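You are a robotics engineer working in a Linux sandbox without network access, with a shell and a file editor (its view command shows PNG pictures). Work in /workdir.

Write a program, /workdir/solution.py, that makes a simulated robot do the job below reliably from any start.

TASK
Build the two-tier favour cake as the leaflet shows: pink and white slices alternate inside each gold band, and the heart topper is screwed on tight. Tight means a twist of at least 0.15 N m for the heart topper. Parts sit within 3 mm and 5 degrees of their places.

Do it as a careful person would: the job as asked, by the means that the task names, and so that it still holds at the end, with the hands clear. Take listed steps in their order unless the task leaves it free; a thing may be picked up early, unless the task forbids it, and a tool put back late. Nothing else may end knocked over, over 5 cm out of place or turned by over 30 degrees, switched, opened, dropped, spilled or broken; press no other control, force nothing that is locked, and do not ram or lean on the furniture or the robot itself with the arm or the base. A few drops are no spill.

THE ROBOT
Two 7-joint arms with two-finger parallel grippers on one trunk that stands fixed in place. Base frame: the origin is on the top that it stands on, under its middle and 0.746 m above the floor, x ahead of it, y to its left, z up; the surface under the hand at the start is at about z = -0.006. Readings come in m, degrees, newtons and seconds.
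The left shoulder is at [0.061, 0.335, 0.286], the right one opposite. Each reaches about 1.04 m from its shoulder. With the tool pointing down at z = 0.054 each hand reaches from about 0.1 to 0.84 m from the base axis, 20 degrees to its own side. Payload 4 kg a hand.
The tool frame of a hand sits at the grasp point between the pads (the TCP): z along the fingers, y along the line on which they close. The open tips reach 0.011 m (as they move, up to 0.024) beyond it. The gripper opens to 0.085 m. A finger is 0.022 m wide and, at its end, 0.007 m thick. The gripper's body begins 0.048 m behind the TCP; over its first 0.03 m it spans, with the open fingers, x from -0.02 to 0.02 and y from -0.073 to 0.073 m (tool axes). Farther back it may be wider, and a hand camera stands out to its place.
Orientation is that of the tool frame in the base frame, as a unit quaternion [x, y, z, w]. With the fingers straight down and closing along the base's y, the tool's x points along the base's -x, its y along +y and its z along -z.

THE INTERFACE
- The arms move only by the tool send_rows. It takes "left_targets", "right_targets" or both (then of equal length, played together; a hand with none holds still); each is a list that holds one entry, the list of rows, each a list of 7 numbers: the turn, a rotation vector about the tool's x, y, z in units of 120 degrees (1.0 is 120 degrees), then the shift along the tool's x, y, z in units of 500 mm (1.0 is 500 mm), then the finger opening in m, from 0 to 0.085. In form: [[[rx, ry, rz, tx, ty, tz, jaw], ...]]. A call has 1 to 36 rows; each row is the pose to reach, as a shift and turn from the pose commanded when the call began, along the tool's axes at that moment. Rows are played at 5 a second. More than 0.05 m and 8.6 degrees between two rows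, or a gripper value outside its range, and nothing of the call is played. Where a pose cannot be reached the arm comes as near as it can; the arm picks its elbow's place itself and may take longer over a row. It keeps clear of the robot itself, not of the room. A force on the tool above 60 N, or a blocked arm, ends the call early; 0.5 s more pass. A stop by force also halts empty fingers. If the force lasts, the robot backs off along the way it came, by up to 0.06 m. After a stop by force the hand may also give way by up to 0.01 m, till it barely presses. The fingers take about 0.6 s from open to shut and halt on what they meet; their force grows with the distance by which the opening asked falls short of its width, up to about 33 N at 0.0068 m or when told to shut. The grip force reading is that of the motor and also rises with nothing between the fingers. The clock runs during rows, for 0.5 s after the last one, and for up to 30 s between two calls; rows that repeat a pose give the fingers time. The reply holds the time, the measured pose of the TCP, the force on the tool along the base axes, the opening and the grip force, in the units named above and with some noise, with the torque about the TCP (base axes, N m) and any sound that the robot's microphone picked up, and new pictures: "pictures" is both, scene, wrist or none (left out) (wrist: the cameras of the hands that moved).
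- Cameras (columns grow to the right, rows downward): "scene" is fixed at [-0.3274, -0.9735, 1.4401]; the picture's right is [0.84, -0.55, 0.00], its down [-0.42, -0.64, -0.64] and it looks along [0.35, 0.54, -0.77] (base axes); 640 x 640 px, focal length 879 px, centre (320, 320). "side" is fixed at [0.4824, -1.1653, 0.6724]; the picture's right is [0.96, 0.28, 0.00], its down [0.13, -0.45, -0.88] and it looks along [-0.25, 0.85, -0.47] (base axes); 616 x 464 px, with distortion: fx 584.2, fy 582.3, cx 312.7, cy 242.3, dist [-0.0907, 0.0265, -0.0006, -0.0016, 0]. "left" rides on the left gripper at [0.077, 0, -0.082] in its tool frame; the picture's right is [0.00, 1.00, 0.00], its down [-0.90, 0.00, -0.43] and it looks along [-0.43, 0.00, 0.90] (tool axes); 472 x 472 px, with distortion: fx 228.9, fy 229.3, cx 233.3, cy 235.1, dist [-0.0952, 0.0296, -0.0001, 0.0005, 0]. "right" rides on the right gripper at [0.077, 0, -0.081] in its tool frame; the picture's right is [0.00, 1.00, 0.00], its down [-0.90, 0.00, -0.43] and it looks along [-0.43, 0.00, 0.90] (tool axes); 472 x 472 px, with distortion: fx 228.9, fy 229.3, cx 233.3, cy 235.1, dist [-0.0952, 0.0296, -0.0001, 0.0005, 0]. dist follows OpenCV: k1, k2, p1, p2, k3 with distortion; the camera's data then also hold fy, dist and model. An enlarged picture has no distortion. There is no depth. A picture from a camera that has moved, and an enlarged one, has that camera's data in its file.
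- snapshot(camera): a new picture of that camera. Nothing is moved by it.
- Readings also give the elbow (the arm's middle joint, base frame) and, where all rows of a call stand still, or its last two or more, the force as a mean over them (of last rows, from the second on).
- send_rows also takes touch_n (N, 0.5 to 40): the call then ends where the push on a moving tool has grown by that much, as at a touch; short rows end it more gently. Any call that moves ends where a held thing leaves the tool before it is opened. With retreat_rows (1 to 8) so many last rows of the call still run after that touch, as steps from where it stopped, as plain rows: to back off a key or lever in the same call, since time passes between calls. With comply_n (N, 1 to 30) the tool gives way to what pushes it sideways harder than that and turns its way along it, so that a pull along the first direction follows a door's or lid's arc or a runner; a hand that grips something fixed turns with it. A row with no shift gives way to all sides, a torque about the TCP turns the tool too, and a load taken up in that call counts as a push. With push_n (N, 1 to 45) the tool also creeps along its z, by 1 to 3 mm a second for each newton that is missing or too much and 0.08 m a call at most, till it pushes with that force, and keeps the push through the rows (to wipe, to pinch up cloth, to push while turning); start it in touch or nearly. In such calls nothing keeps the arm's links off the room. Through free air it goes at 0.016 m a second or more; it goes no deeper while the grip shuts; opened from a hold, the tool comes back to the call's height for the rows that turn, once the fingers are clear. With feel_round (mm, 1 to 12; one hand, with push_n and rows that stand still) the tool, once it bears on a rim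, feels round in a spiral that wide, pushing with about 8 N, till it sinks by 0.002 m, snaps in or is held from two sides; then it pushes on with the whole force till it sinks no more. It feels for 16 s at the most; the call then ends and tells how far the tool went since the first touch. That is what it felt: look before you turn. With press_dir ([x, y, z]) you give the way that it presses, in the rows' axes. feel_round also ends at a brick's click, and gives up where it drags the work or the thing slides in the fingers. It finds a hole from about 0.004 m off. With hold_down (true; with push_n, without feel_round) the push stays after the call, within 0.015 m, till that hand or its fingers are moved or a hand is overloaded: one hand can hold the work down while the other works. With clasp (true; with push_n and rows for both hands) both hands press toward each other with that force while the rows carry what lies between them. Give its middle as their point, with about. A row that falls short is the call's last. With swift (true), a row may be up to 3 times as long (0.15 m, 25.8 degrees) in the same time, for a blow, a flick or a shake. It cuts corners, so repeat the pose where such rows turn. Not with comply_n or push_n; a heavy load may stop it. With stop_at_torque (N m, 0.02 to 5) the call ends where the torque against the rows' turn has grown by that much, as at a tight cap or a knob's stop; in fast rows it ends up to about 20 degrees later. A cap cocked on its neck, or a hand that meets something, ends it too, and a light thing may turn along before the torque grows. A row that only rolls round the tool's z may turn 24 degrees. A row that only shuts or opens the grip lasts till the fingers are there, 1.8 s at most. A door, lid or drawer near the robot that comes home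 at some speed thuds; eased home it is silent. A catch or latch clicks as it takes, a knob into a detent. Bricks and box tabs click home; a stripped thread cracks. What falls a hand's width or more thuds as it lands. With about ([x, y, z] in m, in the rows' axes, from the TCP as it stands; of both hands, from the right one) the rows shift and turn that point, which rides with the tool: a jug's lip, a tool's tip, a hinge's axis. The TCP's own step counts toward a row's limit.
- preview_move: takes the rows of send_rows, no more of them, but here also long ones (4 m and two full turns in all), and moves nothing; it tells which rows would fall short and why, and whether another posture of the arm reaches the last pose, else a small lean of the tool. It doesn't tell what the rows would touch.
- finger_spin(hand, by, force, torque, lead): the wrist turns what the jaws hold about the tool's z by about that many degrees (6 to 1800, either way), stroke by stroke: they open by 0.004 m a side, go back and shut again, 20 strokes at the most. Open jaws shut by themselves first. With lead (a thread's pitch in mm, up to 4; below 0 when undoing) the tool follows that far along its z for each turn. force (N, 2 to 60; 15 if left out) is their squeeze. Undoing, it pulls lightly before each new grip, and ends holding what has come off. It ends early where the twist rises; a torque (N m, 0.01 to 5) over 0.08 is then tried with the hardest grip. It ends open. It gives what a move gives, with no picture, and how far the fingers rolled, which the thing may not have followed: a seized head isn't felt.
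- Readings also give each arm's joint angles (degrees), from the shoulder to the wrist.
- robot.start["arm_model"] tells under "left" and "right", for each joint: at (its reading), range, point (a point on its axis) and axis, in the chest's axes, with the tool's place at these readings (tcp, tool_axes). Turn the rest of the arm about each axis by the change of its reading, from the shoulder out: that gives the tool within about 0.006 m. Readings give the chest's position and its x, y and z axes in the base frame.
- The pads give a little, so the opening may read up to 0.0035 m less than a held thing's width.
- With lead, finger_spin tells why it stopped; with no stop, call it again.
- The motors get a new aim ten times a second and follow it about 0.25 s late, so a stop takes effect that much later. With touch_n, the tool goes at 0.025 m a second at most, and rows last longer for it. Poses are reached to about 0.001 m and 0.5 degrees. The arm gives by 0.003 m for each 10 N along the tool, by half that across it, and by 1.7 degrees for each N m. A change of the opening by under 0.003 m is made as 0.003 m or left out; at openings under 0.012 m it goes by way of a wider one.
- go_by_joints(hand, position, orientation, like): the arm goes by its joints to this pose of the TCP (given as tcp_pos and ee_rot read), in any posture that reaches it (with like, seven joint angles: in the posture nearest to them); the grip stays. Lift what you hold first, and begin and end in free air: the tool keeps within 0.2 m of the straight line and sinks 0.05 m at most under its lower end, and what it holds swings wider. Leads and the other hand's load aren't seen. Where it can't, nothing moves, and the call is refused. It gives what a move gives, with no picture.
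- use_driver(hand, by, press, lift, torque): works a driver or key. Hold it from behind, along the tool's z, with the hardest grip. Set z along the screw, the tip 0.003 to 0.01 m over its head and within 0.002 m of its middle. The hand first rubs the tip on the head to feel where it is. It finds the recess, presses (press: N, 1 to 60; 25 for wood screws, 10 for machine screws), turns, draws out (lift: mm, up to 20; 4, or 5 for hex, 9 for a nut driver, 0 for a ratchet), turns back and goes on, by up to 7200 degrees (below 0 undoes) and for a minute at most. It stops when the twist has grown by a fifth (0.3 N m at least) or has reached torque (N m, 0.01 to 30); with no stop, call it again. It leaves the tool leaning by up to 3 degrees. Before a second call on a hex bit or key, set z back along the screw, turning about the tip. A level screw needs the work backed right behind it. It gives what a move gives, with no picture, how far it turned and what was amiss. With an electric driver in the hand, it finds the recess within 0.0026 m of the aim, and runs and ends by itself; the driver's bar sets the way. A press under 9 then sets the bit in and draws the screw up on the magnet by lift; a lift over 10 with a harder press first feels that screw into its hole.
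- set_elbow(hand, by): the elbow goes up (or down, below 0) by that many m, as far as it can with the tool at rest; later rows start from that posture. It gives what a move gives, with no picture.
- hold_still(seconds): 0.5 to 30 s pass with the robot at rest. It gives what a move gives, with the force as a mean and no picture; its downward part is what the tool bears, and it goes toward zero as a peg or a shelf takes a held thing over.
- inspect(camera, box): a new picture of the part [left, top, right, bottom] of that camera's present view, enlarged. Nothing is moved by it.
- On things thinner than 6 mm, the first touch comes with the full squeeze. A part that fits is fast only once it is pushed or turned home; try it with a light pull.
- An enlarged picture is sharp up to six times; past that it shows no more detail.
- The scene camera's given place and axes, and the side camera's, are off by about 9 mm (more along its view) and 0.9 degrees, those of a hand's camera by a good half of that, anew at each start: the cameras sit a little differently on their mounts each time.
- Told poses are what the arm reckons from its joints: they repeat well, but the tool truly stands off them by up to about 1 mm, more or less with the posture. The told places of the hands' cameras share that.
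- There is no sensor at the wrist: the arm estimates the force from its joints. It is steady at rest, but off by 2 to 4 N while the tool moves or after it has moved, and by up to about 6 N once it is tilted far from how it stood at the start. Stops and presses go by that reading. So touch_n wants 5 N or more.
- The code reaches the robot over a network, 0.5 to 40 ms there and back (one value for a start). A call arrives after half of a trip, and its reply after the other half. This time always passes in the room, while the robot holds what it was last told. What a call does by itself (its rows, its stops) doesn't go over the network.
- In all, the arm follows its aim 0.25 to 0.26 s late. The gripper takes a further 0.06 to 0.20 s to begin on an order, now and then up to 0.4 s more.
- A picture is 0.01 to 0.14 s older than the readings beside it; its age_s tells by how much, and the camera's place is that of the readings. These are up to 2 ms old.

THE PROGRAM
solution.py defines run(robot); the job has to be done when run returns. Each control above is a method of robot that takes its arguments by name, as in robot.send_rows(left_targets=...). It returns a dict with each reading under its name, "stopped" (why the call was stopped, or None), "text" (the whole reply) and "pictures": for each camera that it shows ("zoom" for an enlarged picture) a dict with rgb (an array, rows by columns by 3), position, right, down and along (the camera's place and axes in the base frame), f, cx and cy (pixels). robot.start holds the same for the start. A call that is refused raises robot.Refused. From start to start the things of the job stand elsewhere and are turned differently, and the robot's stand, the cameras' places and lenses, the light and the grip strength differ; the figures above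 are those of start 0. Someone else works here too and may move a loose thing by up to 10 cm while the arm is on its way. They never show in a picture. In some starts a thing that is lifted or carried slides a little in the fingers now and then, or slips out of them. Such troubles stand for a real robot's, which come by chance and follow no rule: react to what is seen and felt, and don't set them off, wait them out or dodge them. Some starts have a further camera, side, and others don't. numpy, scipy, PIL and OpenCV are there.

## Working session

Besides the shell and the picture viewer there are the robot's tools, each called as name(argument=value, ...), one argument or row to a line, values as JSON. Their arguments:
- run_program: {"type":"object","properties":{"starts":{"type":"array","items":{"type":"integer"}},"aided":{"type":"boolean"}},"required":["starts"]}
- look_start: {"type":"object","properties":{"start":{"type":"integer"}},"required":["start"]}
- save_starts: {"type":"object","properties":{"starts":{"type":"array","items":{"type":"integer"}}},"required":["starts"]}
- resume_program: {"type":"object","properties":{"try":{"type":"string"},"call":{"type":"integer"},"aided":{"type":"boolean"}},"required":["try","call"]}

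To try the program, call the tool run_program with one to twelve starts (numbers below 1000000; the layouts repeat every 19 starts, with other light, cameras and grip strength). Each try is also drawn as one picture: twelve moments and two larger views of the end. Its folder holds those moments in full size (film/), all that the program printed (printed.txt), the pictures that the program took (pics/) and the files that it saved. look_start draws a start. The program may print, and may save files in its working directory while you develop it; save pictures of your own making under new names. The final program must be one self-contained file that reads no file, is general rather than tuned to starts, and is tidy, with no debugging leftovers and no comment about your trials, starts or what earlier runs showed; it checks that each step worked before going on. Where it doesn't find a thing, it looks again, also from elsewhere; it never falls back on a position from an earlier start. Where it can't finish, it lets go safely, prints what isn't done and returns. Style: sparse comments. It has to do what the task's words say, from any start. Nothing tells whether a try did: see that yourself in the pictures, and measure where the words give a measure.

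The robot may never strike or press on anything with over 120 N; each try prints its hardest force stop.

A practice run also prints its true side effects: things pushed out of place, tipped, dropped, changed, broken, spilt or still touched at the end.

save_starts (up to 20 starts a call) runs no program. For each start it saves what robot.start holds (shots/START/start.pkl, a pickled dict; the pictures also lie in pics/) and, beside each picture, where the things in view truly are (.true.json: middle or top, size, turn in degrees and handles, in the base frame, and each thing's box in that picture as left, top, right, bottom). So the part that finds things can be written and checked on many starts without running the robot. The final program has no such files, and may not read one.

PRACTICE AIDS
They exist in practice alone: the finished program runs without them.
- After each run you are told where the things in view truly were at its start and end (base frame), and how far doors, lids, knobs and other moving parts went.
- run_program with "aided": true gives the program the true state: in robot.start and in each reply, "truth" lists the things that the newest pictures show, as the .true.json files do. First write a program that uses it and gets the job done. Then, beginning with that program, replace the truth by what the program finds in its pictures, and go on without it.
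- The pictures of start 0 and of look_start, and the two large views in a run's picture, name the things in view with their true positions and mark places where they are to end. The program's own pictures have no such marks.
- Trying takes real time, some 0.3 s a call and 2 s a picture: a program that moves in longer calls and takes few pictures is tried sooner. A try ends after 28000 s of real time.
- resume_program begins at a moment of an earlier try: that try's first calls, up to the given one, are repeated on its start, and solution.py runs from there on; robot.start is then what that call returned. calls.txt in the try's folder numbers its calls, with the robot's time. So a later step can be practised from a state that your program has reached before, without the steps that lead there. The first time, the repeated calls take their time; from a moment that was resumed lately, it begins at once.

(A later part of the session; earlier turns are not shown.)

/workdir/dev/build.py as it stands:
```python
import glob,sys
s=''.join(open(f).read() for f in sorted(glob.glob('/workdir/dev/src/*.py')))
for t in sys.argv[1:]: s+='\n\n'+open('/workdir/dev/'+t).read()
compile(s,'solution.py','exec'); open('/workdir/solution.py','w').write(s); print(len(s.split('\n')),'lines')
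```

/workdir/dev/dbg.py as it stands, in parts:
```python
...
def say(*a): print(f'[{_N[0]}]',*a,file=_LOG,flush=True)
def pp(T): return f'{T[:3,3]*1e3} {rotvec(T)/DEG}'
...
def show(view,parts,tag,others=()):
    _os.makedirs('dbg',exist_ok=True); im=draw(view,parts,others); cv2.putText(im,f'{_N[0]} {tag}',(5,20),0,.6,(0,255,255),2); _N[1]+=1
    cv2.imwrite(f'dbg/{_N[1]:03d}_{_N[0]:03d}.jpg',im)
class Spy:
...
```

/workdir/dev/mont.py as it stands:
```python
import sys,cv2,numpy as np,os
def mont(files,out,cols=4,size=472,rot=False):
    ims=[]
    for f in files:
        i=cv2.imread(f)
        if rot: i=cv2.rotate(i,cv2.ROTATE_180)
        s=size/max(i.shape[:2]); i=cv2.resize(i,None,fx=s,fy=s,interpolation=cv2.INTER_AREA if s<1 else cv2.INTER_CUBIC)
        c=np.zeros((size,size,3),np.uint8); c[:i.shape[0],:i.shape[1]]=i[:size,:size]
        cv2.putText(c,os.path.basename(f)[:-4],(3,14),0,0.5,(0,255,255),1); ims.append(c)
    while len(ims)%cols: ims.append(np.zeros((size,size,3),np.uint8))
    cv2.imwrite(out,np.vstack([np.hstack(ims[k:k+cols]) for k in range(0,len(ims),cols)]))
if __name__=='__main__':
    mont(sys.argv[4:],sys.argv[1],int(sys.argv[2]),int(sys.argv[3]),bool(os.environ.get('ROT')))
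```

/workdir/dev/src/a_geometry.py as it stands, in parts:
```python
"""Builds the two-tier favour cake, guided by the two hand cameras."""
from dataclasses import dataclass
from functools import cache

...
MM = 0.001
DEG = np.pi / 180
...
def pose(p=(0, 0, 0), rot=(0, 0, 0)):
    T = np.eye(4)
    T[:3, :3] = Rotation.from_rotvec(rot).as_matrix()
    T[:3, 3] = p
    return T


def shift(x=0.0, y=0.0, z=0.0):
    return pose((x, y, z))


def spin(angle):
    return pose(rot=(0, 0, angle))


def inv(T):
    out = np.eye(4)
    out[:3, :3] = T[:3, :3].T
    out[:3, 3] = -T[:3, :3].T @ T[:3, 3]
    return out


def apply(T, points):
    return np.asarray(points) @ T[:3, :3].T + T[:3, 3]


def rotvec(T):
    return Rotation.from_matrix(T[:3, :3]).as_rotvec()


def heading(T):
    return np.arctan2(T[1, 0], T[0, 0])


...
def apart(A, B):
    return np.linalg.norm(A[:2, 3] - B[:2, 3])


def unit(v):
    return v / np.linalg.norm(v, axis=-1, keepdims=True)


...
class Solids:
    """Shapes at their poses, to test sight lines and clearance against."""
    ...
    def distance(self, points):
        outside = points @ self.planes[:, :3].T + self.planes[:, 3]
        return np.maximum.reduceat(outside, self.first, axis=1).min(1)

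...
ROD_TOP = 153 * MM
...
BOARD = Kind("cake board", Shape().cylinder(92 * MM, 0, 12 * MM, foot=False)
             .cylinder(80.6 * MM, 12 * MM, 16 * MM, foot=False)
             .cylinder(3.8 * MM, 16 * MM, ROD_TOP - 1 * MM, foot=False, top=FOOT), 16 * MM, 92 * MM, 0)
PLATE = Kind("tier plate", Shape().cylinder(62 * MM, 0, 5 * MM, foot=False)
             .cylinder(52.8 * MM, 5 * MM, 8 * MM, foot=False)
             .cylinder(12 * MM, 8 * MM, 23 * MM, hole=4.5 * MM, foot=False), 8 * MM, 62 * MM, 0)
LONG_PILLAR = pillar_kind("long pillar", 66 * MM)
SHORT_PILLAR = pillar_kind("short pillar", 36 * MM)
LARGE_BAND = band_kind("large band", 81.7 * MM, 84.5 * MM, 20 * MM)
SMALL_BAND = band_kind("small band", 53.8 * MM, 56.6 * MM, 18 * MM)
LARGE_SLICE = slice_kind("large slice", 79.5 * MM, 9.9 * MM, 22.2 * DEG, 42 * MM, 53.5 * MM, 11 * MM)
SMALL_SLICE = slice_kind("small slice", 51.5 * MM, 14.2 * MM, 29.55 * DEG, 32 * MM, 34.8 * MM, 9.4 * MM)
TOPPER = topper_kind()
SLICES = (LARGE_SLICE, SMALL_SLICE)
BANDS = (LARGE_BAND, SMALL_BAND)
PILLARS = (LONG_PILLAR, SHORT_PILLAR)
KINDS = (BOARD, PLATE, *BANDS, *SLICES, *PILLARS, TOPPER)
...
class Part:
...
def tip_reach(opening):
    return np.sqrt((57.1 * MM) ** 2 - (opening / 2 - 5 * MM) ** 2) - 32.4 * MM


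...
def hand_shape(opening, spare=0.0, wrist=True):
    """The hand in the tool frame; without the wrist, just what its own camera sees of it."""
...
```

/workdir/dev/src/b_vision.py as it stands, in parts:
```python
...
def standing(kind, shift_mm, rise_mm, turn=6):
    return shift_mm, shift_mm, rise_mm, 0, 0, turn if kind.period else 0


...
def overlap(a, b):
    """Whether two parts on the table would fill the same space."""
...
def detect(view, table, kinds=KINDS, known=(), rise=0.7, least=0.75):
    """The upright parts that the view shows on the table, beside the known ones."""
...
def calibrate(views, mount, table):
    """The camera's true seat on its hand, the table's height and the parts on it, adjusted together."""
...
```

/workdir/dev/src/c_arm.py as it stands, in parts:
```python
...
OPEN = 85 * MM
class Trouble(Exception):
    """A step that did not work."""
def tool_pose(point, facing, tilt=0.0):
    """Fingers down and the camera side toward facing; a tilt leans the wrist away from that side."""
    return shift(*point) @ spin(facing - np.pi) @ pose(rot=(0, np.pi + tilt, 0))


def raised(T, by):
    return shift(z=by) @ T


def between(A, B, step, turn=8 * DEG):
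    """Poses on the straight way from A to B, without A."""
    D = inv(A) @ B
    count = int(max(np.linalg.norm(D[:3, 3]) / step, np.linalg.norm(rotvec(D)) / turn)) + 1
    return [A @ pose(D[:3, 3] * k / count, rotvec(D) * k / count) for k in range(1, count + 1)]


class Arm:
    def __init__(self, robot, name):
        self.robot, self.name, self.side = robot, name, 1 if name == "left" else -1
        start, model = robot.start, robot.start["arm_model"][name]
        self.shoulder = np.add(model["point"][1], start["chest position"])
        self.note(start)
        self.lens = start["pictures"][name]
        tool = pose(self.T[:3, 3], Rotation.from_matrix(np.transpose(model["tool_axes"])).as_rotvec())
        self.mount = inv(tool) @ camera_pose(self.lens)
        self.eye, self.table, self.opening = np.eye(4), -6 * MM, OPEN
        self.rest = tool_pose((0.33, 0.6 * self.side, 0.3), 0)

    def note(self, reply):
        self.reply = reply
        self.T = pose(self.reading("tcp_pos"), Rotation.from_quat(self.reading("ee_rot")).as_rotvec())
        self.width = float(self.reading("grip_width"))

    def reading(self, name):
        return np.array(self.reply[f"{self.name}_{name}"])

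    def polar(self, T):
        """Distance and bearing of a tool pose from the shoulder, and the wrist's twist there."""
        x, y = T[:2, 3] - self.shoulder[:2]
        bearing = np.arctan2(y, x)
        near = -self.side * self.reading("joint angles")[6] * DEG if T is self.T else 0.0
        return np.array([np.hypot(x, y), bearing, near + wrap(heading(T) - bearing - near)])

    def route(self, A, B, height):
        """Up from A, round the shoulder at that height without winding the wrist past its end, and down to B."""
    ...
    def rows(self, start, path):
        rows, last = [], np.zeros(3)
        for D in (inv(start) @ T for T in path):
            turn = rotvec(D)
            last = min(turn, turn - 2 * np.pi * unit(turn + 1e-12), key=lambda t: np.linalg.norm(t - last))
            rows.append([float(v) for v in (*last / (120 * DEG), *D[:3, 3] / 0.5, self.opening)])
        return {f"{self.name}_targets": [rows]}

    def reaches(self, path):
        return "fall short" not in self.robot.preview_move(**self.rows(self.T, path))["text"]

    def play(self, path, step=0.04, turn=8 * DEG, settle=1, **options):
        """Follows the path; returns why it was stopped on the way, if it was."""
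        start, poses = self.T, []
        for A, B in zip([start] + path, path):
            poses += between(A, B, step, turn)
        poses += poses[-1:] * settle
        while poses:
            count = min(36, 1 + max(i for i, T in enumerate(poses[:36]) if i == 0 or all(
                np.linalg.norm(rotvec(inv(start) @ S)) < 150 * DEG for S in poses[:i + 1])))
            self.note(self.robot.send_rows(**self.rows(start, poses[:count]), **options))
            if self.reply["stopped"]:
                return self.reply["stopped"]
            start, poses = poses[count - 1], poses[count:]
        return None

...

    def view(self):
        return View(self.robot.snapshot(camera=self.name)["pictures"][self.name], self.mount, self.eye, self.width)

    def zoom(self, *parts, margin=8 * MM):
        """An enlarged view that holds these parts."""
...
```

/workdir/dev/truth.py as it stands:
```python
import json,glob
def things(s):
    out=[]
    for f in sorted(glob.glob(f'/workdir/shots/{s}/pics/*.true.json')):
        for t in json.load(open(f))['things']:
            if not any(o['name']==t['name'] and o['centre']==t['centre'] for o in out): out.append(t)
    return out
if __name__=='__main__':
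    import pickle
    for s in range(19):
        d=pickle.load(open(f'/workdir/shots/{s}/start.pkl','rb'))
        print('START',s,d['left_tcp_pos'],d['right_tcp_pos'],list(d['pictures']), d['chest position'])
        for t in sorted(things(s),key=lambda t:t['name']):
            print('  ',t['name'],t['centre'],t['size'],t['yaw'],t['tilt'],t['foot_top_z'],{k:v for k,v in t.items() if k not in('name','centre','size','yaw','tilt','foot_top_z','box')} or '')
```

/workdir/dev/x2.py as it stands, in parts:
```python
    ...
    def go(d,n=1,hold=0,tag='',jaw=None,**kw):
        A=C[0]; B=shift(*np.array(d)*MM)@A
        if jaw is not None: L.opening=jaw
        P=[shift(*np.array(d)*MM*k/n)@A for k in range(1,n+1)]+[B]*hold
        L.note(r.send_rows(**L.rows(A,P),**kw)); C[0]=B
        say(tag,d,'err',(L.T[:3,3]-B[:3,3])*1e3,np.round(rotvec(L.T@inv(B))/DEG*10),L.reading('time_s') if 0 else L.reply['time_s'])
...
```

run_program(
  starts=[0],
)

```text
start 0: the program ran to its end; ended at 67 s after 57 calls; force stops 0; side effects: none; picture: runs/011_start0/film.png
truly, at the start (base frame, m): cake board middle [0.271, -0.012, 0.07], turned -93.0 degrees; long white pillar middle [0.398, -0.397, 0.027], turned -64.0 degrees; large gold band middle [0.394, -0.233, 0.004], turned -93.0 degrees; silver tier plate middle [0.444, 0.09, 0.005], turned -93.0 degrees; short pink pillar middle [0.15, -0.344, 0.012], turned -72.0 degrees; small gold band middle [0.374, -0.227, 0.003], turned -83.0 degrees; large pink cake slice middle [0.229, 0.135, 0.023], turned -99.0 degrees; large white cake slice middle [0.096, 0.223, 0.023], turned -97.0 degrees; large pink cake slice middle [0.213, 0.246, 0.023], turned -58.0 degrees; large white cake slice middle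 [0.321, 0.133, 0.023], turned -96.0 degrees; large pink cake slice middle [0.245, 0.369, 0.023], turned -114.0 degrees; large white cake slice middle [0.327, 0.267, 0.023], turned -90.0 degrees; large pink cake slice middle [0.446, 0.227, 0.023], turned -95.0 degrees; large white cake slice middle [0.433, 0.345, 0.023], turned -74.0 degrees; small pink cake slice middle [0.078, -0.138, 0.018], turned -102.0 degrees; small white cake slice middle [0.189, -0.156, 0.018], turned -77.0 degrees
truly, at the end (base frame, m): cake board middle [0.271, -0.012, 0.07], turned -93.0 degrees; long white pillar middle [0.398, -0.397, 0.027], turned -64.0 degrees; large gold band middle [0.394, -0.233, 0.004], turned -93.0 degrees; silver tier plate middle [0.444, 0.09, 0.005], turned -93.0 degrees; short pink pillar middle [0.15, -0.344, 0.012], turned -72.0 degrees; small gold band middle [0.374, -0.227, 0.003], turned -83.0 degrees; large pink cake slice middle [0.229, 0.135, 0.023], turned -99.0 degrees; large white cake slice middle [0.096, 0.223, 0.023], turned -97.0 degrees; large pink cake slice middle [0.213, 0.246, 0.023], turned -58.0 degrees; large white cake slice middle [0.321, 0.133, 0.023], turned -96.0 degrees; large pink cake slice middle [0.245, 0.369, 0.023], turned -114.0 degrees; large white cake slice middle [0.327, 0.267, 0.023], turned -90.0 degrees; large pink cake slice middle [0.446, 0.227, 0.023], turned -95.0 degrees; large white cake slice middle [0.433, 0.345, 0.023], turned -74.0 degrees; small pink cake slice middle [0.078, -0.138, 0.018], turned -102.0 degrees; small white cake slice middle [0.189, -0.156, 0.018], turned -77.0 degrees
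```

```bash
cd /workdir/runs/011_start0 && cat log.txt
```

```text
[5] A (0, 0, 0) err [-0.5 -0.1 -0.3] [ 0. -2. -0.] 16.1
[6] A (0, 0, 0) err [-0.4 -0.1 -0.3] [ 0. -3. -0.] 16.8
[7] A (0, 0, 0) err [-0.5 -0.1 -0.2] [ 0. -3. -0.] 17.5
[8]  (0, 0, 0) err [-0.5 -0.1 -0.3] [ 0. -3. -0.] 20.2
[9]  (0, 0, 0) err [-0.5  0.  -0.3] [ 0. -3. -0.] 21.6
[10]  (0, 0, 0) err [-0.5  0.  -0.3] [ 0. -3. -0.] 22.5
[11] down (0, 0, -20) err [-0.3 -0.4  0.2] [ 0. -2. -0.] 23.8
[12]  (0, 0, 0) err [-0.3 -0.4  0.2] [ 0. -3. -0.] 24.5
[13]  (0, 0, 0) err [-0.3 -0.4  0.2] [ 0. -3. -0.] 25.2
[14] B (0.4, 0, 0) err [-0.7 -0.4  0.2] [ 0. -2. -0.] 26.0
[15] B (0.4, 0, 0) err [0.6 0.  0.3] [ 0. -2. -0.] 26.7
[16] B (0.4, 0, 0) err [0.1 0.  0.2] [ 0. -2. -0.] 27.4
[17] B (0.4, 0, 0) err [-0.3  0.   0.3] [ 0. -3. -0.] 28.1
[18] B (0.4, 0, 0) err [-0.7  0.   0.3] [ 0. -3. -0.] 28.8
[19] B (-0.4, 0, 0) err [-0.3  0.   0.2] [ 0. -2. -0.] 29.6
[20] B (-0.4, 0, 0) err [0.1 0.  0.2] [ 0. -3. -0.] 30.3
[21] B (-0.4, 0, 0) err [0.5 0.  0.3] [ 0. -3. -0.] 31.0
[22] B (-0.4, 0, 0) err [-0.2  0.6  0.1] [ 0. -2. -0.] 31.7
[23] B (-0.4, 0, 0) err [-0.1 -0.5  0.2] [ 0. -3. -0.] 32.4
[24] B (0, 0.4, 0) err [0.4 0.  0. ] [ 0. -2. -0.] 33.2
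[25] B (0, 0.4, 0) err [ 0.3 -0.5  0.2] [ 0. -3. -0.] 33.9
[26] B (0, 0.4, 0) err [-0.5 -0.3  0. ] [ 0. -2. -0.] 34.6
[27] B (0, 0.4, 0) err [0.1 0.3 0.2] [ 0. -2. -0.] 35.3
[28] B (0, 0.4, 0) err [ 0.1 -0.2  0.3] [ 0. -3. -0.] 36.0
[29] B (0, -0.4, 0) err [0.1 0.3 0.2] [ 0. -2. -0.] 36.8
[30] B (0, -0.4, 0) err [-0.6 -0.2  0.1] [ 0. -3. -0.] 37.5
[31] B (0, -0.4, 0) err [-0.6  0.3  0. ] [ 0. -2. -0.] 38.2
[32] B (0, -0.4, 0) err [0.3 0.1 0.1] [ 0. -3. -0.] 38.9
[33] B (0, -0.4, 0) err [-0.2 -0.4  0. ] [ 0. -3. -0.] 39.6
[34] C (0, 0, -2) err [-0.2 -0.5 -0.5] [ 0. -2. -0.] 40.4
[35] C (0, 0, -2) err [-0.4 -0.4 -0.5] [ 0. -2. -0.] 41.1
[36] C (0, 0, -2) err [-0.3 -0.2  0.6] [ 0. -2. -0.] 41.8
[37] C (0, 0, -2) err [-0.2 -0.1  0.4] [ 0. -2. -0.] 42.5
[38] C (0, 0, -2) err [-0.2 -0.2 -0.3] [ 0. -2. -0.] 43.2
[39] C (0, 0, -2) err [ 0.  -0.6 -0.2] [ 0. -2. -0.] 44.0
[40]  (0, 0, 20) err [-0.3 -0.1  0.5] [ 0. -3. -0.] 45.3
[41]  (0, 0, -20) err [-0.5 -0.1  0.2] [ 0. -2. -0.] 46.6
[42]  (0, 0, 20) err [-0.3 -0.2  0.4] [ 0. -3. -0.] 47.9
[43]  (0, 0, -20) err [-0.3 -0.2 -0.3] [ 0. -2. -0.] 50.4
[44]  (0, 0, 20) err [-0.3  0.  -0.1] [ 0. -3. -0.] 51.8
[45]  (0, 0, -20) err [-0.2 -0.2  0.3] [ 0. -3. -0.] 54.1
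[46]  (0, 0, 20) err [-0.5 -0.1 -0.1] [ 0. -3. -0.] 55.4
[47] touch (0, 0, -20) err [-0.3 -0.1  0.1] [ 0. -2. -0.] 56.7
[48]  (0, 0, 0) err [-0.3 -0.1  0.4] [ 0. -3. -0.] 57.4
[49] touch (0, 0, -3) err [-0.3 -0.5  0. ] [ 0. -2. -0.] 58.6
[50]  (10, 0, 0) err [-0.1  0.7  0.4] [ 0. -2.  1.] 59.5
[51]  (0, 0, -5) err [-0.5  0.   0. ] [ 0. -2. -0.] 60.6
[52]  (-10, 0, 0) err [-0.6  0.3  0. ] [ 0. -3. -0.] 61.5
[53]  (0, 0, -5) err [-0.3  0.1 -0.1] [ 0. -2. -0.] 62.6
[54]  (0, 10, 0) err [ 0.2 -0.1 -0.3] [ 0. -2. -0.] 63.6
[55]  (0, 0, -5) err [ 0.  -0.1  0.2] [ 0. -2. -0.] 64.7
[56]  (0, -10, 0) err [-0.3 -0.5  0.3] [ 0. -2. -0.] 65.6
[57]  (0, 0, -5) err [-0.4 -0.2 -0.1] [ 0. -2. -0.] 66.7
```

```bash
cd /workdir/dev
python - <<'E'
s=open('src/c_arm.py').read()
s=s.replace('''        self.note(start)
''','''        self.note(start)
        self.aim = self.T
''').replace("if T is self.T else","if T is self.aim else").replace("self.rows(self.T, path))[","self.rows(self.aim, path))[")
a=s.index('    def play('); b=s.index('    def view(')
s=s[:a]+'''    def strain(self, T):
        """How awkward a tool pose is for this arm; 10 or more if it is out of the question."""
        wrist = np.linalg.norm(apply(T, (0, 0, -0.31)) - self.shoulder)
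        ahead = (apply(T, ((0.097, 0, -0.082), (-0.055, 0, -0.082), (0, 0.076, -0.05), (0, -0.076, -0.05)))
                 @ (1, 0, -0.35)).max()
        excess = np.array([abs(self.polar(T)[2]) / DEG - 120, 0.27 - wrist, wrist - 0.6, -self.side * T[1, 3] - 0.02,
                           ahead - 0.46, 0.12 - T[0, 3]])
        return (np.maximum(excess / (17, 0.008, 0.035, 0.12, 0.035, 0.05), 0) ** 2).sum()

    def play(self, path, step=0.04, turn=8 * DEG, rest=1, **options):
        """Follows the path; returns why it was stopped on the way, if it was."""
        poses = [T for A, B in zip([self.aim] + path, path) for T in between(A, B, step, turn)] + path[-1:] * rest
        while poses:
            far = [i for i, T in enumerate(poses) if np.linalg.norm(rotvec(inv(self.aim) @ T)) > 160 * DEG]
            count = min(far + [36, len(poses)])
            self.note(self.robot.send_rows(**self.rows(self.aim, poses[:count]), **options))
            if self.reply["stopped"]:
                self.aim = self.T
                return self.reply["stopped"]
            self.aim, poses = poses[count - 1], poses[count:]
        # The joints stick a little, so one reading is only partly trusted to show a lasting offset.
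        error = inv(self.aim) @ self.T
        self.aim = self.aim @ pose(0.4 * error[:3, 3], 0.4 * rotvec(error))
        return None

    def move(self, *path, **options):
        stop = self.play(list(path), **options)
        if stop or np.linalg.norm(self.T[:3, 3] - path[-1][:3, 3]) > 6 * MM:
            self.aim = self.T
            raise Trouble(f"the {self.name} hand did not get there ({stop or 'out of reach'})")

    def set_jaws(self, opening):
        self.opening = float(np.clip(opening, 0, OPEN))
        self.note(self.robot.send_rows(**self.rows(self.aim, [self.aim] * 2)))

'''+s[b:]
open('src/c_arm.py','w').write(s)
E
cat > src/d_plan.py <<'E'


# ---------------------------------------------------------------- grips

@dataclass
class Handle:
    """Where a kind of part is taken: the spot between the pads, and how low the pads may go."""
    spot: tuple
    floor: float
    width: float
    tilts: tuple
    facings: tuple = (0,)


ANY_TILT = (0, -10, 10, -18, 18, -27, 27, -36, 36)
ROSE_FACINGS = tuple(range(0, 360, 20))
HANDLES = {
    LARGE_SLICE: Handle((0, 0, 52 * MM), 45 * MM, 18.6 * MM, ANY_TILT, ROSE_FACINGS),
    SMALL_SLICE: Handle((0, 0, 42 * MM), 35 * MM, 16 * MM, ANY_TILT, ROSE_FACINGS),
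    LONG_PILLAR: Handle((0, 0, 58 * MM), 45 * MM, 22 * MM, ANY_TILT),
    SHORT_PILLAR: Handle((0, 0, 27 * MM), 15 * MM, 22 * MM, ANY_TILT),
    PLATE: Handle((0, 0, 18 * MM), 10.5 * MM, 22 * MM, ANY_TILT[:5]),
    LARGE_BAND: Handle((0, LARGE_BAND.radius, 14 * MM), 7.5 * MM, 2 * MM, ANY_TILT[:5], (0, 180)),
    SMALL_BAND: Handle((0, SMALL_BAND.radius, 12 * MM), 6 * MM, 2 * MM, ANY_TILT[:5], (0, 180)),
    TOPPER: Handle((0, 0, 38 * MM), 26 * MM, 4 * MM, ANY_TILT, (0, 180)),
}
ROOM_TO_TAKE = 11 * MM
ROOM_TO_LEAVE = 5 * MM


@dataclass(eq=False)
class Grip:
    G: np.ndarray  # the tool in the part's frame
    tilt: float
    cost: float


@cache
def grips(kind):
    handle, found = HANDLES[kind], []
    for facing, tilt in product(np.radians(handle.facings), np.radians(handle.tilts)):
        depth = (handle.spot[2] - handle.floor - 11 * MM * abs(np.sin(tilt))) / np.cos(tilt)
        G = tool_pose(handle.spot, facing, tilt) @ shift(z=depth - tip_reach(handle.width))
        cost = (tilt / (25 * DEG)) ** 2
        if kind in SLICES:
            G = shift(x=3 * MM * np.cos(facing) ** 2) @ G
            cost += 2.5 * np.sin(facing) ** 2 + 0.5 * (np.cos(facing) < 0)
        found.append(Grip(G, tilt, cost))
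    return found


def cloud_of(parts):
    return np.vstack([np.zeros((0, 3))] + [apply(p.T, p.kind.shape.cloud) for p in parts])


def clearance(solids, T, cloud):
    """The gap between solids, held at pose T, and a cloud of points."""
    near = cloud[np.linalg.norm(cloud[:, :2] - T[:2, 3], axis=1) < 0.2]
    return solids.distance(apply(inv(T), near)).min() if len(near) else 1.0


@cache
def hand_solids(opening):
    return Solids([(hand_shape(opening), np.eye(4))])


def turned_copies(kind, T):
    return [T] if kind.period else [T @ spin(a) for a in np.arange(24) * 15 * DEG]


@dataclass
class Plan:
    arm: Arm
    grip: Grip
    part: Part
    start: np.ndarray
    goal: np.ndarray
E
sed -i 's/^from functools import cache$/from functools import cache\nfrom itertools import product/' src/a_geometry.py
cat > src/e_job.py <<'E'


# ---------------------------------------------------------------- the job

LOOKOUTS = (((0.30, 0.38, 0.25), -90, 0), ((0.40, 0.22, 0.24), -165, 10), ((0.32, 0.06, 0.24), -135, -5),
            ((0.24, 0.08, 0.26), 0, -5), ((0.28, 0.32, 0.26), 10, 0), ((0.33, 0.18, 0.26), 80, 15))
STOCK = {(BOARD, "white"): 1, (LONG_PILLAR, "white"): 1, (LARGE_BAND, "gold"): 1, (LARGE_SLICE, "pink"): 4,
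         (LARGE_SLICE, "white"): 4, (PLATE, "white"): 1, (SHORT_PILLAR, "pink"): 1, (SMALL_BAND, "gold"): 1,
         (SMALL_SLICE, "pink"): 3, (SMALL_SLICE, "white"): 3, (TOPPER, "red"): 1}
STEPS = (LONG_PILLAR, LARGE_BAND, LARGE_SLICE, PLATE, SHORT_PILLAR, SMALL_BAND, SMALL_SLICE, TOPPER)
SEAT_HEIGHT = dict(zip(STEPS, np.array([16, 12, 16, 82, 105, 87, 90, 141]) * MM))
ON_THE_ROD = (*PILLARS, PLATE, TOPPER)
HOVER = 70 * MM


class Job:
    def __init__(self, robot):
        self.robot = robot
        self.arms = Arm(robot, "left"), Arm(robot, "right")
        self.arm = self.arms[0]
        self.loose, self.cake = [], []

    # ---- what is where

    def others(self, *parts):
        return [p for p in self.loose + self.cake if p not in parts]

    def built(self, kind):
        return [p for p in self.cake if p.kind is kind]

    def lacking(self, kind, colour):
        return STOCK[kind, colour] - sum(p.kind is kind and p.colour == colour for p in self.others())

    def adopt(self, parts):
        for part in sorted(parts, key=lambda p: -p.match):
            if self.lacking(part.kind, part.colour) and not any(overlap(part, p) for p in self.others()):
                (self.cake if part.kind is BOARD else self.loose).append(part)

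    def refresh(self, view):
        """Forgets the loose parts that are no longer where they were, and looks for all that is lacking."""
        for part in list(self.loose):
            if apart(part.T, view.T) < 0.25:
                match, shown = fit([view], [replace(part)], self.others(part), standing(part.kind, 2, 0.5), (3, 2, 1.5))
                if shown > 0.7 and match < 0.45:
                    self.loose.remove(part)
        kinds = {kind for kind, colour in STOCK if self.lacking(kind, colour)}
        self.adopt(detect(view, self.arm.table, [k for k in KINDS if k in kinds], self.others(), least=0.7))

    def look_from(self, lookout):
        (x, y, z), facing, tilt = lookout
        self.arm.opening = OPEN
        self.travel(tool_pose((x, self.arm.side * y, z), self.arm.side * facing * DEG, tilt * DEG))
        return self.arm.view()

    def survey(self):
        for arm in self.arms:
            self.use(arm)
            views = [self.look_from(lookout) for lookout in LOOKOUTS]
            arm.eye, table, parts, agreement = calibrate(views, arm.mount, arm.table)
            if agreement < 0.6:
                raise Trouble(f"the {arm.name} camera could not be calibrated")
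            self.set_level(table - arm.table)
            arm.table = table
            self.adopt(parts)
            for view in views:
                self.refresh(view)

    def set_level(self, by):
        for part in self.others():
            part.T = raised(part.T, by)

    def measure(self, part, others, reach=3):
        """Finds a standing part exactly, in an enlarged view."""
        view = self.arm.zoom(part)
        match, _ = fit([view], [part], others, standing(part.kind, reach, 0.8), (reach, reach, 2, 1.5, 1, 1))
        if match < 0.5:
            raise Trouble(f"the {part} is not where it was")

    def measure_held(self, part, H):
        """How the part sits in the hand now."""
        part.T = self.arm.T @ H
        view = self.arm.zoom(part)
        part.T = view.tool @ H
        spread = (2, 1, 2, 1.5, 5, 4 if part.kind.period else 0)
        match, _ = fit([view], [part], [], spread, (4, 3, 2, 1.5, 1, 1), view.tool)
        if match < 0.5:
            raise Trouble(f"the {part} has slipped")
        return inv(view.tool) @ part.T

    def measure_cake(self, held, kinds=()):
        """Finds the board exactly, and then the built parts of these kinds."""
        board = self.cake[0]
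        view, before = self.arm.zoom(board), board.T
        match, _ = fit([view], [board], self.others(board) + held, standing(BOARD, 3, 0.8), (4, 3, 2, 1.5, 1, 1))
        if match < 0.5:
            raise Trouble("the board is not where it was")
        for part in self.cake[1:]:
            part.T = board.T @ inv(before) @ part.T
        for part in (p for p in self.cake if p.kind in kinds):
            fit([view], [part], self.others(part) + held, standing(part.kind, 0.7, 0.2, 1.5), (1.5, 1.5, 1, 1))

    def seat(self, kind, turn):
        """Where a part belongs on the cake, turned that way about the rod."""
        upper = kind in (SMALL_BAND, SMALL_SLICE)
        guides = self.built(PLATE if upper else BOARD)
        if kind in SLICES:
            guides += self.built(SMALL_BAND if upper else LARGE_BAND)
        x, y = np.mean([p.T[:2, 3] for p in guides], axis=0)
        T = shift(x, y, self.cake[0].T[2, 3] + SEAT_HEIGHT[kind]) @ spin(turn)
        return T @ shift(x=kind.rose_at + 0.4 * MM) if kind in SLICES else T

    def free_seats(self, kind, colour):
        if kind not in SLICES:
            return [self.seat(kind, a) for a in np.arange(24) * 15 * DEG]
        count = 2 * STOCK[kind, colour]
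        seats = [self.seat(kind, k * 2 * np.pi / count) for k in range(colour == "white", count, 2)]
        return [T for T in seats if all(apart(T, p.T) > 15 * MM for p in self.built(kind))]

    def free_spots(self, part):
        """Places on the table where a part may wait for a better grip."""
        taken = Solids([(p.kind.shape, p.T) for p in self.others(part)])
        room = np.linalg.norm(part.kind.shape.cloud[:, :2], axis=1).max() + 15 * MM
        spots = [(x, y, self.arm.table) for x in np.arange(0.2, 0.37, 0.02) for y in np.arange(-0.42, 0.43, 0.02)]
        gaps = taken.distance(raised_points(spots, 5 * MM))
        return [shift(*s) for s, gap in zip(spots, gaps) if gap > room]

    # ---- moving

    def use(self, arm):
        if arm is not self.arm:
            self.set_level(arm.table - self.arm.table)
        for self.arm in sorted(self.arms, key=lambda a: a is arm):
            if self.arm is not arm and apart(self.arm.aim, self.arm.rest) > 0.02:
                self.travel(self.arm.rest)

    def travel(self, goal, load=()):
        """Goes there over the top of everything, and no higher."""
        arm = self.arm
        placed = [(hand_shape(round(arm.width, 3)), np.eye(4)), *load]
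        body = np.vstack([apply(T, shape.cloud) for shape, T in placed])
        hang = -min((body @ T[2, :3]).min() for T in (arm.aim, goal))
        solids, cloud = Solids(placed), cloud_of(self.others())
        for height in arm.table + hang + np.arange(80 if self.cake else 180, 185, 12) * MM:
            path = arm.route(arm.aim, goal, height)
            tall = cloud[cloud[:, 2] > height - hang - 15 * MM]
            if all(clearance(solids, T, tall) > 14 * MM for A, B in zip(path, path[1:-1])
                   for T in [A] + between(A, B, 0.015)):
                break
        arm.move(*path, step=0.03 if load else 0.045, rest=2)

    def plan(self, parts, goals, upright=False):
        """The easiest way to take one of the parts to one of its goals."""
        kind, choices = parts[0].kind, []
        width = HANDLES[kind].width
        starts = [(p, T) for p in parts for T in turned_copies(kind, p.T)]
        for arm, grip in product(self.arms, grips(kind)):
            if upright and grip.tilt:
                continue
            ends = {colour: [(arm.strain(T @ grip.G), T) for T in poses] for colour, poses in goals.items()}
            for part, start in starts:
                cost = grip.cost + arm.strain(start @ grip.G) + 0.3 * (arm is not self.arm)
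                choices += [(cost + more, Plan(arm, grip, part, start, goal)) for more, goal in ends[part.colour]
                            if cost + more < 10]
        cloud, known, previews = cloud_of(self.others()), {}, 0

        def once(key, test):
            if key not in known:
                known[key] = test()
            return known[key]

        for _, plan in sorted(choices, key=lambda c: c[0]):
            arm, take, leave = plan.arm, plan.start @ plan.grip.G, plan.goal @ plan.grip.G
            if not (once((id(plan.start), plan.grip), lambda: clearance(
                    hand_solids(width + ROOM_TO_TAKE), take, cloud) > 2 * MM)
                    and once((id(plan.goal), plan.grip), lambda: clearance(
                        hand_solids(width + ROOM_TO_LEAVE), leave, cloud_of(self.others(plan.part))) > 1 * MM)):
                continue
            if known.get((id(plan.start), plan.grip, arm)) is False or known.get((id(plan.goal), plan.grip, arm)) is False:
                continue
            self.use(arm)
            there = arm.route(arm.aim, take, take[2, 3] + HOVER)
            previews += 1
            if once((id(plan.start), plan.grip, arm), lambda: arm.reaches(there)) and once(
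                    (id(plan.goal), plan.grip, arm), lambda: arm.reaches(there + arm.route(take, leave, 0.24))):
                plan.part.T = plan.start
                return plan
            if previews > 30:
                break
        return None

    def pick(self, part, grip):
        """Takes the part and lifts it; returns its pose in the hand."""
        arm, handle = self.arm, HANDLES[part.kind]
        arm.opening = handle.width + ROOM_TO_TAKE
        self.travel(raised(part.T @ grip.G, HOVER))
        self.refresh(arm.view())
        if part not in self.others():
            raise Trouble(f"the {part} has been moved")
        self.measure(part, self.others(part), 4)
        top = part.kind.shape.cloud[:, 2].max()
        arm.move(raised(part.T @ grip.G, top - handle.floor + 4 * MM), step=0.02, rest=2)
        self.measure(part, self.others(part))
        arm.move(raised(part.T @ grip.G, top - handle.floor), part.T @ grip.G, step=4 * MM, touch_n=8)
        arm.set_jaws(0)
        if abs(arm.width - handle.width) > 3.5 * MM:
            raise Trouble(f"the fingers missed the {part}")
        (self.loose if part in self.loose else self.cake).remove(part)
        H = inv(arm.T) @ part.T
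        arm.move(raised(arm.aim, 30 * MM), step=8 * MM, rest=2)
        return self.measure_held(part, H)

    def let_go(self, part, rise):
        self.arm.set_jaws(self.arm.width + ROOM_TO_LEAVE)
        self.arm.move(raised(self.arm.aim, 20 * MM), step=8 * MM, rest=0)
        self.arm.opening = self.arm.width + 20 * MM
        self.arm.move(raised(self.arm.aim, rise - 20 * MM), step=0.02, rest=2)

    def over_rod(self, part, H, turn):
        """Brings the part's hole just over the rod's tip; returns its pose in the hand."""
        arm, kind = self.arm, part.kind
        lift = ROD_TOP - SEAT_HEIGHT[kind]
        over = raised(self.seat(kind, turn), lift + 15 * MM)
        lens = (over @ inv(H) @ arm.mount)[:2, 3] - over[:2, 3]
        back = np.linalg.norm(lens) - 35 * MM
        back += 60 * MM * (back < kind.radius + 18 * MM)
        self.travel(shift(*-back * unit(lens)) @ over @ inv(H), [(kind.shape, H)])
        H = self.measure_held(part, H)
        self.measure_cake([part])
        over = raised(self.seat(kind, turn), lift) @ inv(H)
        arm.move(raised(over, 12 * MM), step=0.02)
        arm.move(raised(over, 3 * MM), step=4 * MM)
        return H

    def thread(self, part, H, turn):
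        arm, kind = self.arm, part.kind
        H = self.over_rod(part, H, turn)
        home = self.seat(kind, turn) @ inv(H)
        arm.move(raised(home, ROD_TOP - SEAT_HEIGHT[kind] - 9 * MM), step=1 * MM, touch_n=6)
        arm.move(raised(home, 3 * MM), step=5 * MM, touch_n=8, rest=0)
        arm.play([raised(home, -0.3 * MM)], step=1 * MM, touch_n=6)
        return H

    def lay_band(self, part, H, turn):
        arm, kind = self.arm, part.kind
        self.travel(raised(self.seat(kind, turn), 25 * MM) @ inv(H), [(kind.shape, H)])
        H = self.measure_held(part, H)
        self.measure_cake([part], [PLATE])
        home = self.seat(kind, turn) @ inv(H)
        arm.move(raised(home, 7 * MM), step=6 * MM)
        arm.play([raised(home, -0.3 * MM)], step=1 * MM, touch_n=6)
        return H

    def set_slice(self, part, H, turn):
        """Lowers a slice wide of its neighbours, slides it in over the band and sets it down."""
        arm, kind = self.arm, part.kind
        wide = shift(x=6 * MM)
        self.travel(raised(self.seat(kind, turn) @ wide, kind.height + 12 * MM) @ inv(H), [(kind.shape, H)])
        H = self.measure_held(part, H)
        self.measure_cake([part], [PLATE, SMALL_BAND] if kind is SMALL_SLICE else [LARGE_BAND])
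        seat = self.seat(kind, turn)
        arm.move(raised(seat @ wide, kind.height + 5 * MM) @ inv(H), step=4 * MM)
        arm.move(raised(seat @ wide, 19 * MM) @ inv(H), raised(seat, 19 * MM) @ inv(H), raised(seat, 3 * MM) @ inv(H),
                 step=3 * MM, touch_n=7, rest=0)
        arm.play([raised(seat, -0.2 * MM) @ inv(H)], step=1 * MM, touch_n=6)
        return H

    def add(self, kind):
        parts = [p for p in self.loose if p.kind is kind]
        plan = self.plan(parts, {p.colour: self.free_seats(kind, p.colour) for p in parts}, kind is TOPPER)
        if not plan:
            raise Trouble("no plan")
        part, turn = plan.part, heading(plan.goal)
        H = self.pick(part, plan.grip)
        if kind is TOPPER:
            return self.screw_on(part, H, turn)
        H = (self.thread if kind in ON_THE_ROD else self.lay_band if kind in BANDS else self.set_slice)(part, H, turn)
        part.T = self.seat(kind, turn)
        self.cake.append(part)
        self.let_go(part, 60 * MM)
        self.measure(part, self.others(part))

    def build(self):
        self.survey()
        for kind in STEPS:
            while len(self.built(kind)) < sum(n for (k, _), n in STOCK.items() if k is kind):
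                self.add(kind)


def run(robot):
    Job(robot).build()
E
sed -i 's/^from dataclasses import dataclass$/from dataclasses import dataclass, replace/' src/a_geometry.py
sed -i 's/gaps = taken.distance(raised_points(spots, 5 \* MM))/gaps = taken.distance(np.array(spots) + 5 * MM * UP)/' src/e_job.py
cat > hook.py <<'E'
_fit=fit; _ON=[False]
def fit(views,parts,others,spread,reaches,frame=None):
    import sys; who=sys._getframe(1).f_code.co_name
    T0=parts[0].T; out=_fit(views,parts,others,spread,reaches,frame)
    if who not in('detect','refresh','find_fallen'):
        D=inv(frame)@parts[0].T@inv(T0)@frame if frame is not None else shift(*-T0[:3,3])@parts[0].T@inv(T0)@shift(*T0[:3,3])
        say(' ',who,parts[0],'at',parts[0].T[:3,3]*1e3,'d',pp(D),'m %.2f s %.2f'%out[:2]); show(views[0],parts,f'{who} {out[0]:.2f}',others)
    return out
def _wrap(cls,name,after):
    f=getattr(cls,name)
    def g(self,*a,**k):
        r=f(self,*a,**k); after(self,r,*a,**k); return r
    setattr(cls,name,g)
def _pl(self,p,*a,**k):
    if p: say('PLAN',p.part,p.arm.name,'from',p.start[:2,3]*1e3,'to',p.goal[:3,3]*1e3,round(heading(p.goal)/DEG),'facing',round(heading(p.grip.G)/DEG),'tilt',round(p.grip.tilt/DEG),'strain %.1f %.1f'%(p.arm.strain(p.start@p.grip.G),p.arm.strain(p.goal@p.grip.G)),p.arm.reading('joint angles'))
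    else: say('NO PLAN')
_wrap(Job,'plan',_pl)
_wrap(Arm,'set_jaws',lambda s,r,w:say('  jaws',round(w*1e3,1),round(s.width*1e3,1),s.reading('gripper_force'),s.reading('wrist_force')))
def _py(s,r,path,**k):
    if k.get('touch_n') or r: say('  guarded',r,'err',(s.T[:3,3]-path[-1][:3,3])*1e3,s.reading('wrist_force'))
_wrap(Arm,'play',_py)
def save_state(job):
    _pk.dump(dict(n=_N[0],arm=job.arm.name,arms=[{k:v for k,v in vars(a).items() if k not in('robot',)} for a in job.arms],
      rest={k:v for k,v in vars(job).items() if k not in('robot','arms','arm','loose','cake') and isinstance(v,(int,float,bool,str))},
      loose=[(p.kind.name,p.T,p.colour,p.match) for p in job.loose],cake=[(p.kind.name,p.T,p.colour,p.match) for p in job.cake]),open(f'state{_N[0]}.pkl','wb')); say('STATE',_N[0],len(job.loose),len(job.cake))
def load_state(robot,f):
    d=_pk.load(open(f,'rb')); job=Job.__new__(Job); job.robot=robot; _N[0]=d['n']; job.arms=[]; vars(job).update(d['rest'])
    for v in d['arms']:
        a=Arm.__new__(Arm); vars(a).update(v); a.robot=robot; job.arms.append(a)
    job.arm=[a for a in job.arms if a.name==d['arm']][0]; K={k.name:k for k in KINDS}
    job.loose=[Part(K[n],*r) for n,*r in d['loose']]; job.cake=[Part(K[n],*r) for n,*r in d['cake']]
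    return job
_wrap(Job,'add',lambda s,r,*a,**k:save_state(s))
def _sv(s,r):
    for a in s.arms: say(a.name,a.eye[:3,3]*1e3,rotvec(a.eye)*1e3,round(a.table*1e3,1))
    say('lacking',[(k.name,c) for k,c in STOCK if s.lacking(k,c)]); save_state(s)
_wrap(Job,'survey',_sv)
_run=run
def run(robot):
    try: _run(Spy(robot))
    except Trouble as e: say('TROUBLE',e); print(e)
E
python build.py dbg.py hook.py
```

```text
1179 lines
```

run_program(
  starts=[0],
)

```text
start 0: the program ran to its end; ended at 181 s after 105 calls; force stops 0; side effects: slice large is still touched; picture: runs/012_start0/film.png
truly, at the start (base frame, m): cake board middle [0.271, -0.012, 0.07], turned -93.0 degrees; long white pillar middle [0.398, -0.397, 0.027], turned -64.0 degrees; large gold band middle [0.394, -0.233, 0.004], turned -93.0 degrees; silver tier plate middle [0.444, 0.09, 0.005], turned -93.0 degrees; short pink pillar middle [0.15, -0.344, 0.012], turned -72.0 degrees; small gold band middle [0.374, -0.227, 0.003], turned -83.0 degrees; large pink cake slice middle [0.229, 0.135, 0.023], turned -99.0 degrees; large white cake slice middle [0.096, 0.223, 0.023], turned -97.0 degrees; large pink cake slice middle [0.213, 0.246, 0.023], turned -58.0 degrees; large white cake slice middle [0.321, 0.133, 0.023], turned -96.0 degrees; large pink cake slice middle [0.245, 0.369, 0.023], turned -114.0 degrees; large white cake slice middle [0.327, 0.267, 0.023], turned -90.0 degrees; large pink cake slice middle [0.446, 0.227, 0.023], turned -95.0 degrees; large white cake slice middle [0.433, 0.345, 0.023], turned -74.0 degrees; small pink cake slice middle [0.078, -0.138, 0.018], turned -102.0 degrees; small white cake slice middle [0.189, -0.156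, 0.018], turned -77.0 degrees
truly, at the end (base frame, m): cake board middle [0.271, -0.012, 0.07], turned -93.0 degrees; long white pillar middle [0.27, -0.011, 0.044], turned -111.0 degrees; large gold band middle [0.271, -0.01, 0.017], turned -108.0 degrees; silver tier plate middle [0.444, 0.09, 0.005], turned -93.0 degrees; short pink pillar middle [0.15, -0.344, 0.012], turned -72.0 degrees; small gold band middle [0.374, -0.227, 0.003], turned -83.0 degrees; large pink cake slice middle [0.324, -0.01, 0.094], turned -96.0 degrees; large white cake slice middle [0.096, 0.223, 0.023], turned -97.0 degrees; large pink cake slice middle [0.213, 0.246, 0.023], turned -58.0 degrees; large white cake slice middle [0.321, 0.133, 0.023], turned -96.0 degrees; large pink cake slice middle [0.245, 0.369, 0.023], turned -114.0 degrees; large white cake slice middle [0.305, 0.023, 0.04], turned -45.0 degrees; large pink cake slice middle [0.446, 0.227, 0.023], turned -95.0 degrees; large white cake slice middle [0.433, 0.345, 0.023], turned -74.0 degrees; small pink cake slice middle [0.078, -0.138, 0.018], turned -102.0 degrees; small white cake slice middle [0.189, -0.156, 0.018], turned -77.0 degrees
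the pink large slice has slipped
```

```bash
cd /workdir/runs/012_start0 && cat log.txt | cut -c1-190 | head -150
```

```text
[27] left [-0.3  1.1  4.6] [6.7 1.5 9.1] -5.9
[27] right [-2.6  0.4 -5.6] [-0.8  1.6  6.1] -5.7
[27] lacking []
[27] STATE 27 20 1
[29] PLAN white long pillar right from [ 398.8 -397.1] to [270.7 -11.5  10.4] 0 facing 0 tilt -27 strain 0.0 0.0 [  19.8   10.4  -25.5  107.6   17.5   72.8 -131.9]
[32]   measure white long pillar at [ 398.9 -396.5   -5.2] d [0.1 0.6 0.4] [0. 0. 0.] m 0.98 s 1.00
[34]   measure white long pillar at [ 398.8 -396.9   -5.8] d [-0.1 -0.4 -0.6] [ 0.  0. -0.] m 0.97 s 1.00
[35]   guarded None err [-0.2 -0.2  0.2] [-0.3  1.   0.1]
[36]   jaws 0.0 22.3 33.0 [-0.3  1.1  1. ]
[38]   measure_held white long pillar at [ 399.1 -397.    24.5] d [ 0.  -0.  -0.4] [-0.2 -0.3  0. ] m 0.96 s 0.73
[40]   measure_held white long pillar at [193.9 -11.8 162.7] d [ 0.4 -0.1 -0.4] [-0.2  0.   0. ] m 1.00 s 0.72
[41]   measure_cake white cake board at [271.6 -11.3  -6.5] d [ 0.9  0.3 -0.8] [0. 0. 0.] m 0.96 s 0.68
[44]   guarded None err [-0.3  0.3  0. ] [1.4 0.4 0.3]
[45]   guarded None err [-0.1 -0.   0.1] [ 0.5  1.  -0.5]
[46]   guarded None err [-0.1 -0.   2.3] [1.4 0.8 5.2]
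[47]   jaws 27.3 27.6 0.0 [1.4 1.1 0. ]
[50]   measure white long pillar at [270.8 -11.3  11. ] d [-0.7 -0.   1.5] [0. 0. 0.] m 0.93 s 0.89
[50] STATE 50 19 2
[52] PLAN gold large band right from [ 394.  -232.4] to [271.6 -11.3   5.5] 135 facing 180 tilt 0 strain 0.0 0.0 [ 23.2  39.1 -28.6  96.2  -2.9  66.1 -47.5]
[55]   measure gold large band at [ 393.7 -232.7   -4.9] d [-0.2 -0.3  0.7] [ 0. -0. -0.] m 1.00 s 0.78
[57]   measure gold large band at [ 393.9 -233.    -4.7] d [ 0.1 -0.3  0.2] [ 0. -0. -0.] m 1.00 s 0.47
[58]   guarded None err [ 0.5  0.3 -0.2] [ 0.5  0.  -0.1]
[59]   jaws 0.0 1.7 25.7 [ 0.2  0.  -1.5]
[61]   measure_held gold large band at [ 394.6 -233.1   24.8] d [ 1.1 -0.3  0.8] [ 0.1 -0.1  0. ] m 1.00 s 0.33
[63]   measure_held gold large band at [271.  -11.3  30.5] d [-0.   0.1  0.1] [-0.  0. -0.] m 0.94 s 0.33
[64]   measure_cake white cake board at [270.9 -11.2  -4.4] d [-0.7  0.   2.1] [ 0.  0. -0.] m 0.80 s 0.40
[66]   guarded None err [-0.1 -0.2  0.6] [ 0.4 -0.6  0.5]
[67]   jaws 6.7 6.5 0.1 [-0.8  1.1  0.5]
[70]   measure gold large band at [271.6 -10.4   8.7] d [0.7 0.8 1.1] [0. 0. 0.] m 1.00 s 0.74
[70] STATE 70 18 3
[73] PLAN white large slice left from [333.8 268.1] to [309.3  27.3  11.6] 45 facing 0 tilt 0 strain 0.0 0.0 [-60.6  12.2 -19.2  94.8   4.3  73.7  40.4]
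[76]   measure white large slice at [333.5 268.1  -5.7] d [-0.2  0.  -0.1] [ 0.  0. -0.] m 0.97 s 1.00
[78]   measure white large slice at [333.2 267.7  -5.6] d [-0.4 -0.4  0.1] [ 0.  0. -0.] m 0.93 s 0.86
[79]   guarded None err [ 0.1  0.  -0.1] [0.2 1.9 2.1]
[80]   jaws 0.0 18.7 32.9 [0.6 1.8 1.2]
[82]   measure_held white large slice at [333.6 267.8  24.3] d [-0.   0.1  0.1] [ 0.   0.1 -0. ] m 0.89 s 0.66
[84]   measure_held white large slice at [313.8  30.9  65.4] d [ 0.  -0.3 -0. ] [-0.4 -0.   0.1] m 0.81 s 0.66
[85]   measure_cake white cake board at [270.8 -11.   -5.5] d [-0.   0.2 -0.9] [0. 0. 0.] m 0.87 s 0.42
[85]   measure_cake gold large band at [271.3  -9.6   8.1] d [-0.2  0.6  0.5] [-0.  0.  0.] m 0.99 s 0.64
[87]   guarded None err [-0.3 -0.3 -0.2] [0.7 1.  1.2]
[88]   guarded None err [ 0.2 -0.1  1.1] [-1.1  1.5  3.7]
[89]   jaws 23.7 23.3 0.0 [-0.5  0.1  1.2]
[92]   measure white large slice at [309.5  28.7  11.1] d [0.4 0.9 0.5] [ 0. -0.  0.] m 0.90 s 0.94
[92] STATE 92 17 4
[94] PLAN pink large slice left from [236.4 134.2] to [325.  -10.3  10.5] 0 facing 0 tilt 0 strain 0.0 0.0 [  34.5   25.7  -20.9  110.3   12.4   46.7 -107.5]
[97]   measure pink large slice at [236.5 134.6  -6. ] d [ 0.1  0.4 -0.1] [ 0.  -0.  -0.1] m 0.96 s 1.00
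[99]   measure pink large slice at [236.7 134.5  -5.6] d [ 0.2 -0.2  0.4] [ 0.  0. -0.] m 0.96 s 0.85
[100]   guarded None err [ 0.3 -0.2  0.5] [-1.1  0.2  0.2]
[101]   jaws 0.0 18.7 32.3 [-1.6  1.1  0. ]
[103]   measure_held pink large slice at [236.3 134.7  25. ] d [-0.5  0.5  0.1] [0.1 0.1 0.1] m 0.91 s 0.65
[105]   measure_held pink large slice at [330.9 -10.4  64.9] d [-0.3  0.2 -0.1] [-0.2 -0.1  0.9] m 0.38 s 0.64
[105] TROUBLE the pink large slice has slipped
```

```bash
cd /workdir && python dev/mont.py dev/v.png 4 470 $(ls runs/012_start0/dbg/*.jpg | sed -n '3,6p;9,12p;16,19p;23,24p'); cd dev; python g2.py | grep -E "hb|hd|hp|hh|Rd|Rp"; python -c "
from truth import *
for t in things(0): print(t['name'],t['centre'],t['size'])" | sort | uniq -w 14
```

```text
   hb [12.04] +- [0.04]
   hd [16.14] +- [0.05]
   hp [4.88] +- [0.03]
   hpd [7.99] +- [0.03]
   hb [11.69] +- [0.2]
   hd [15.94] +- [0.22]
   Rd [80.58] +- [0.04]
   hp [4.48] +- [0.17]
   hpd [7.46] +- [0.17]
   Rp [52.79] +- [0.01]
   hh [23.48] +- [0.16]
   hb [12.67] +- [0.05]
   hd [16.69] +- [0.05]
   hb [10.93] +- [0.16]
   hd [15.12] +- [0.18]
   Rd [80.63] +- [0.03]
cake board [0.271, -0.012, 0.07] [0.184, 0.184, 0.153]
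large gold band [0.394, -0.233, 0.004] [0.169, 0.169, 0.02]
large pink cake slice [0.213, 0.246, 0.023] [0.06, 0.066, 0.058]
large white cake slice [0.096, 0.223, 0.023] [0.06, 0.066, 0.058]
long white pillar [0.398, -0.397, 0.027] [0.024, 0.024, 0.066]
short pink pillar [0.15, -0.344, 0.012] [0.024, 0.024, 0.036]
silver tier plate [0.444, 0.09, 0.005] [0.124, 0.124, 0.023]
small gold band [0.374, -0.227, 0.003] [0.113, 0.113, 0.018]
small pink cake slice [0.078, -0.138, 0.018] [0.051, 0.038, 0.048]
small white cake slice [0.189, -0.156, 0.018] [0.051, 0.038, 0.048]
```

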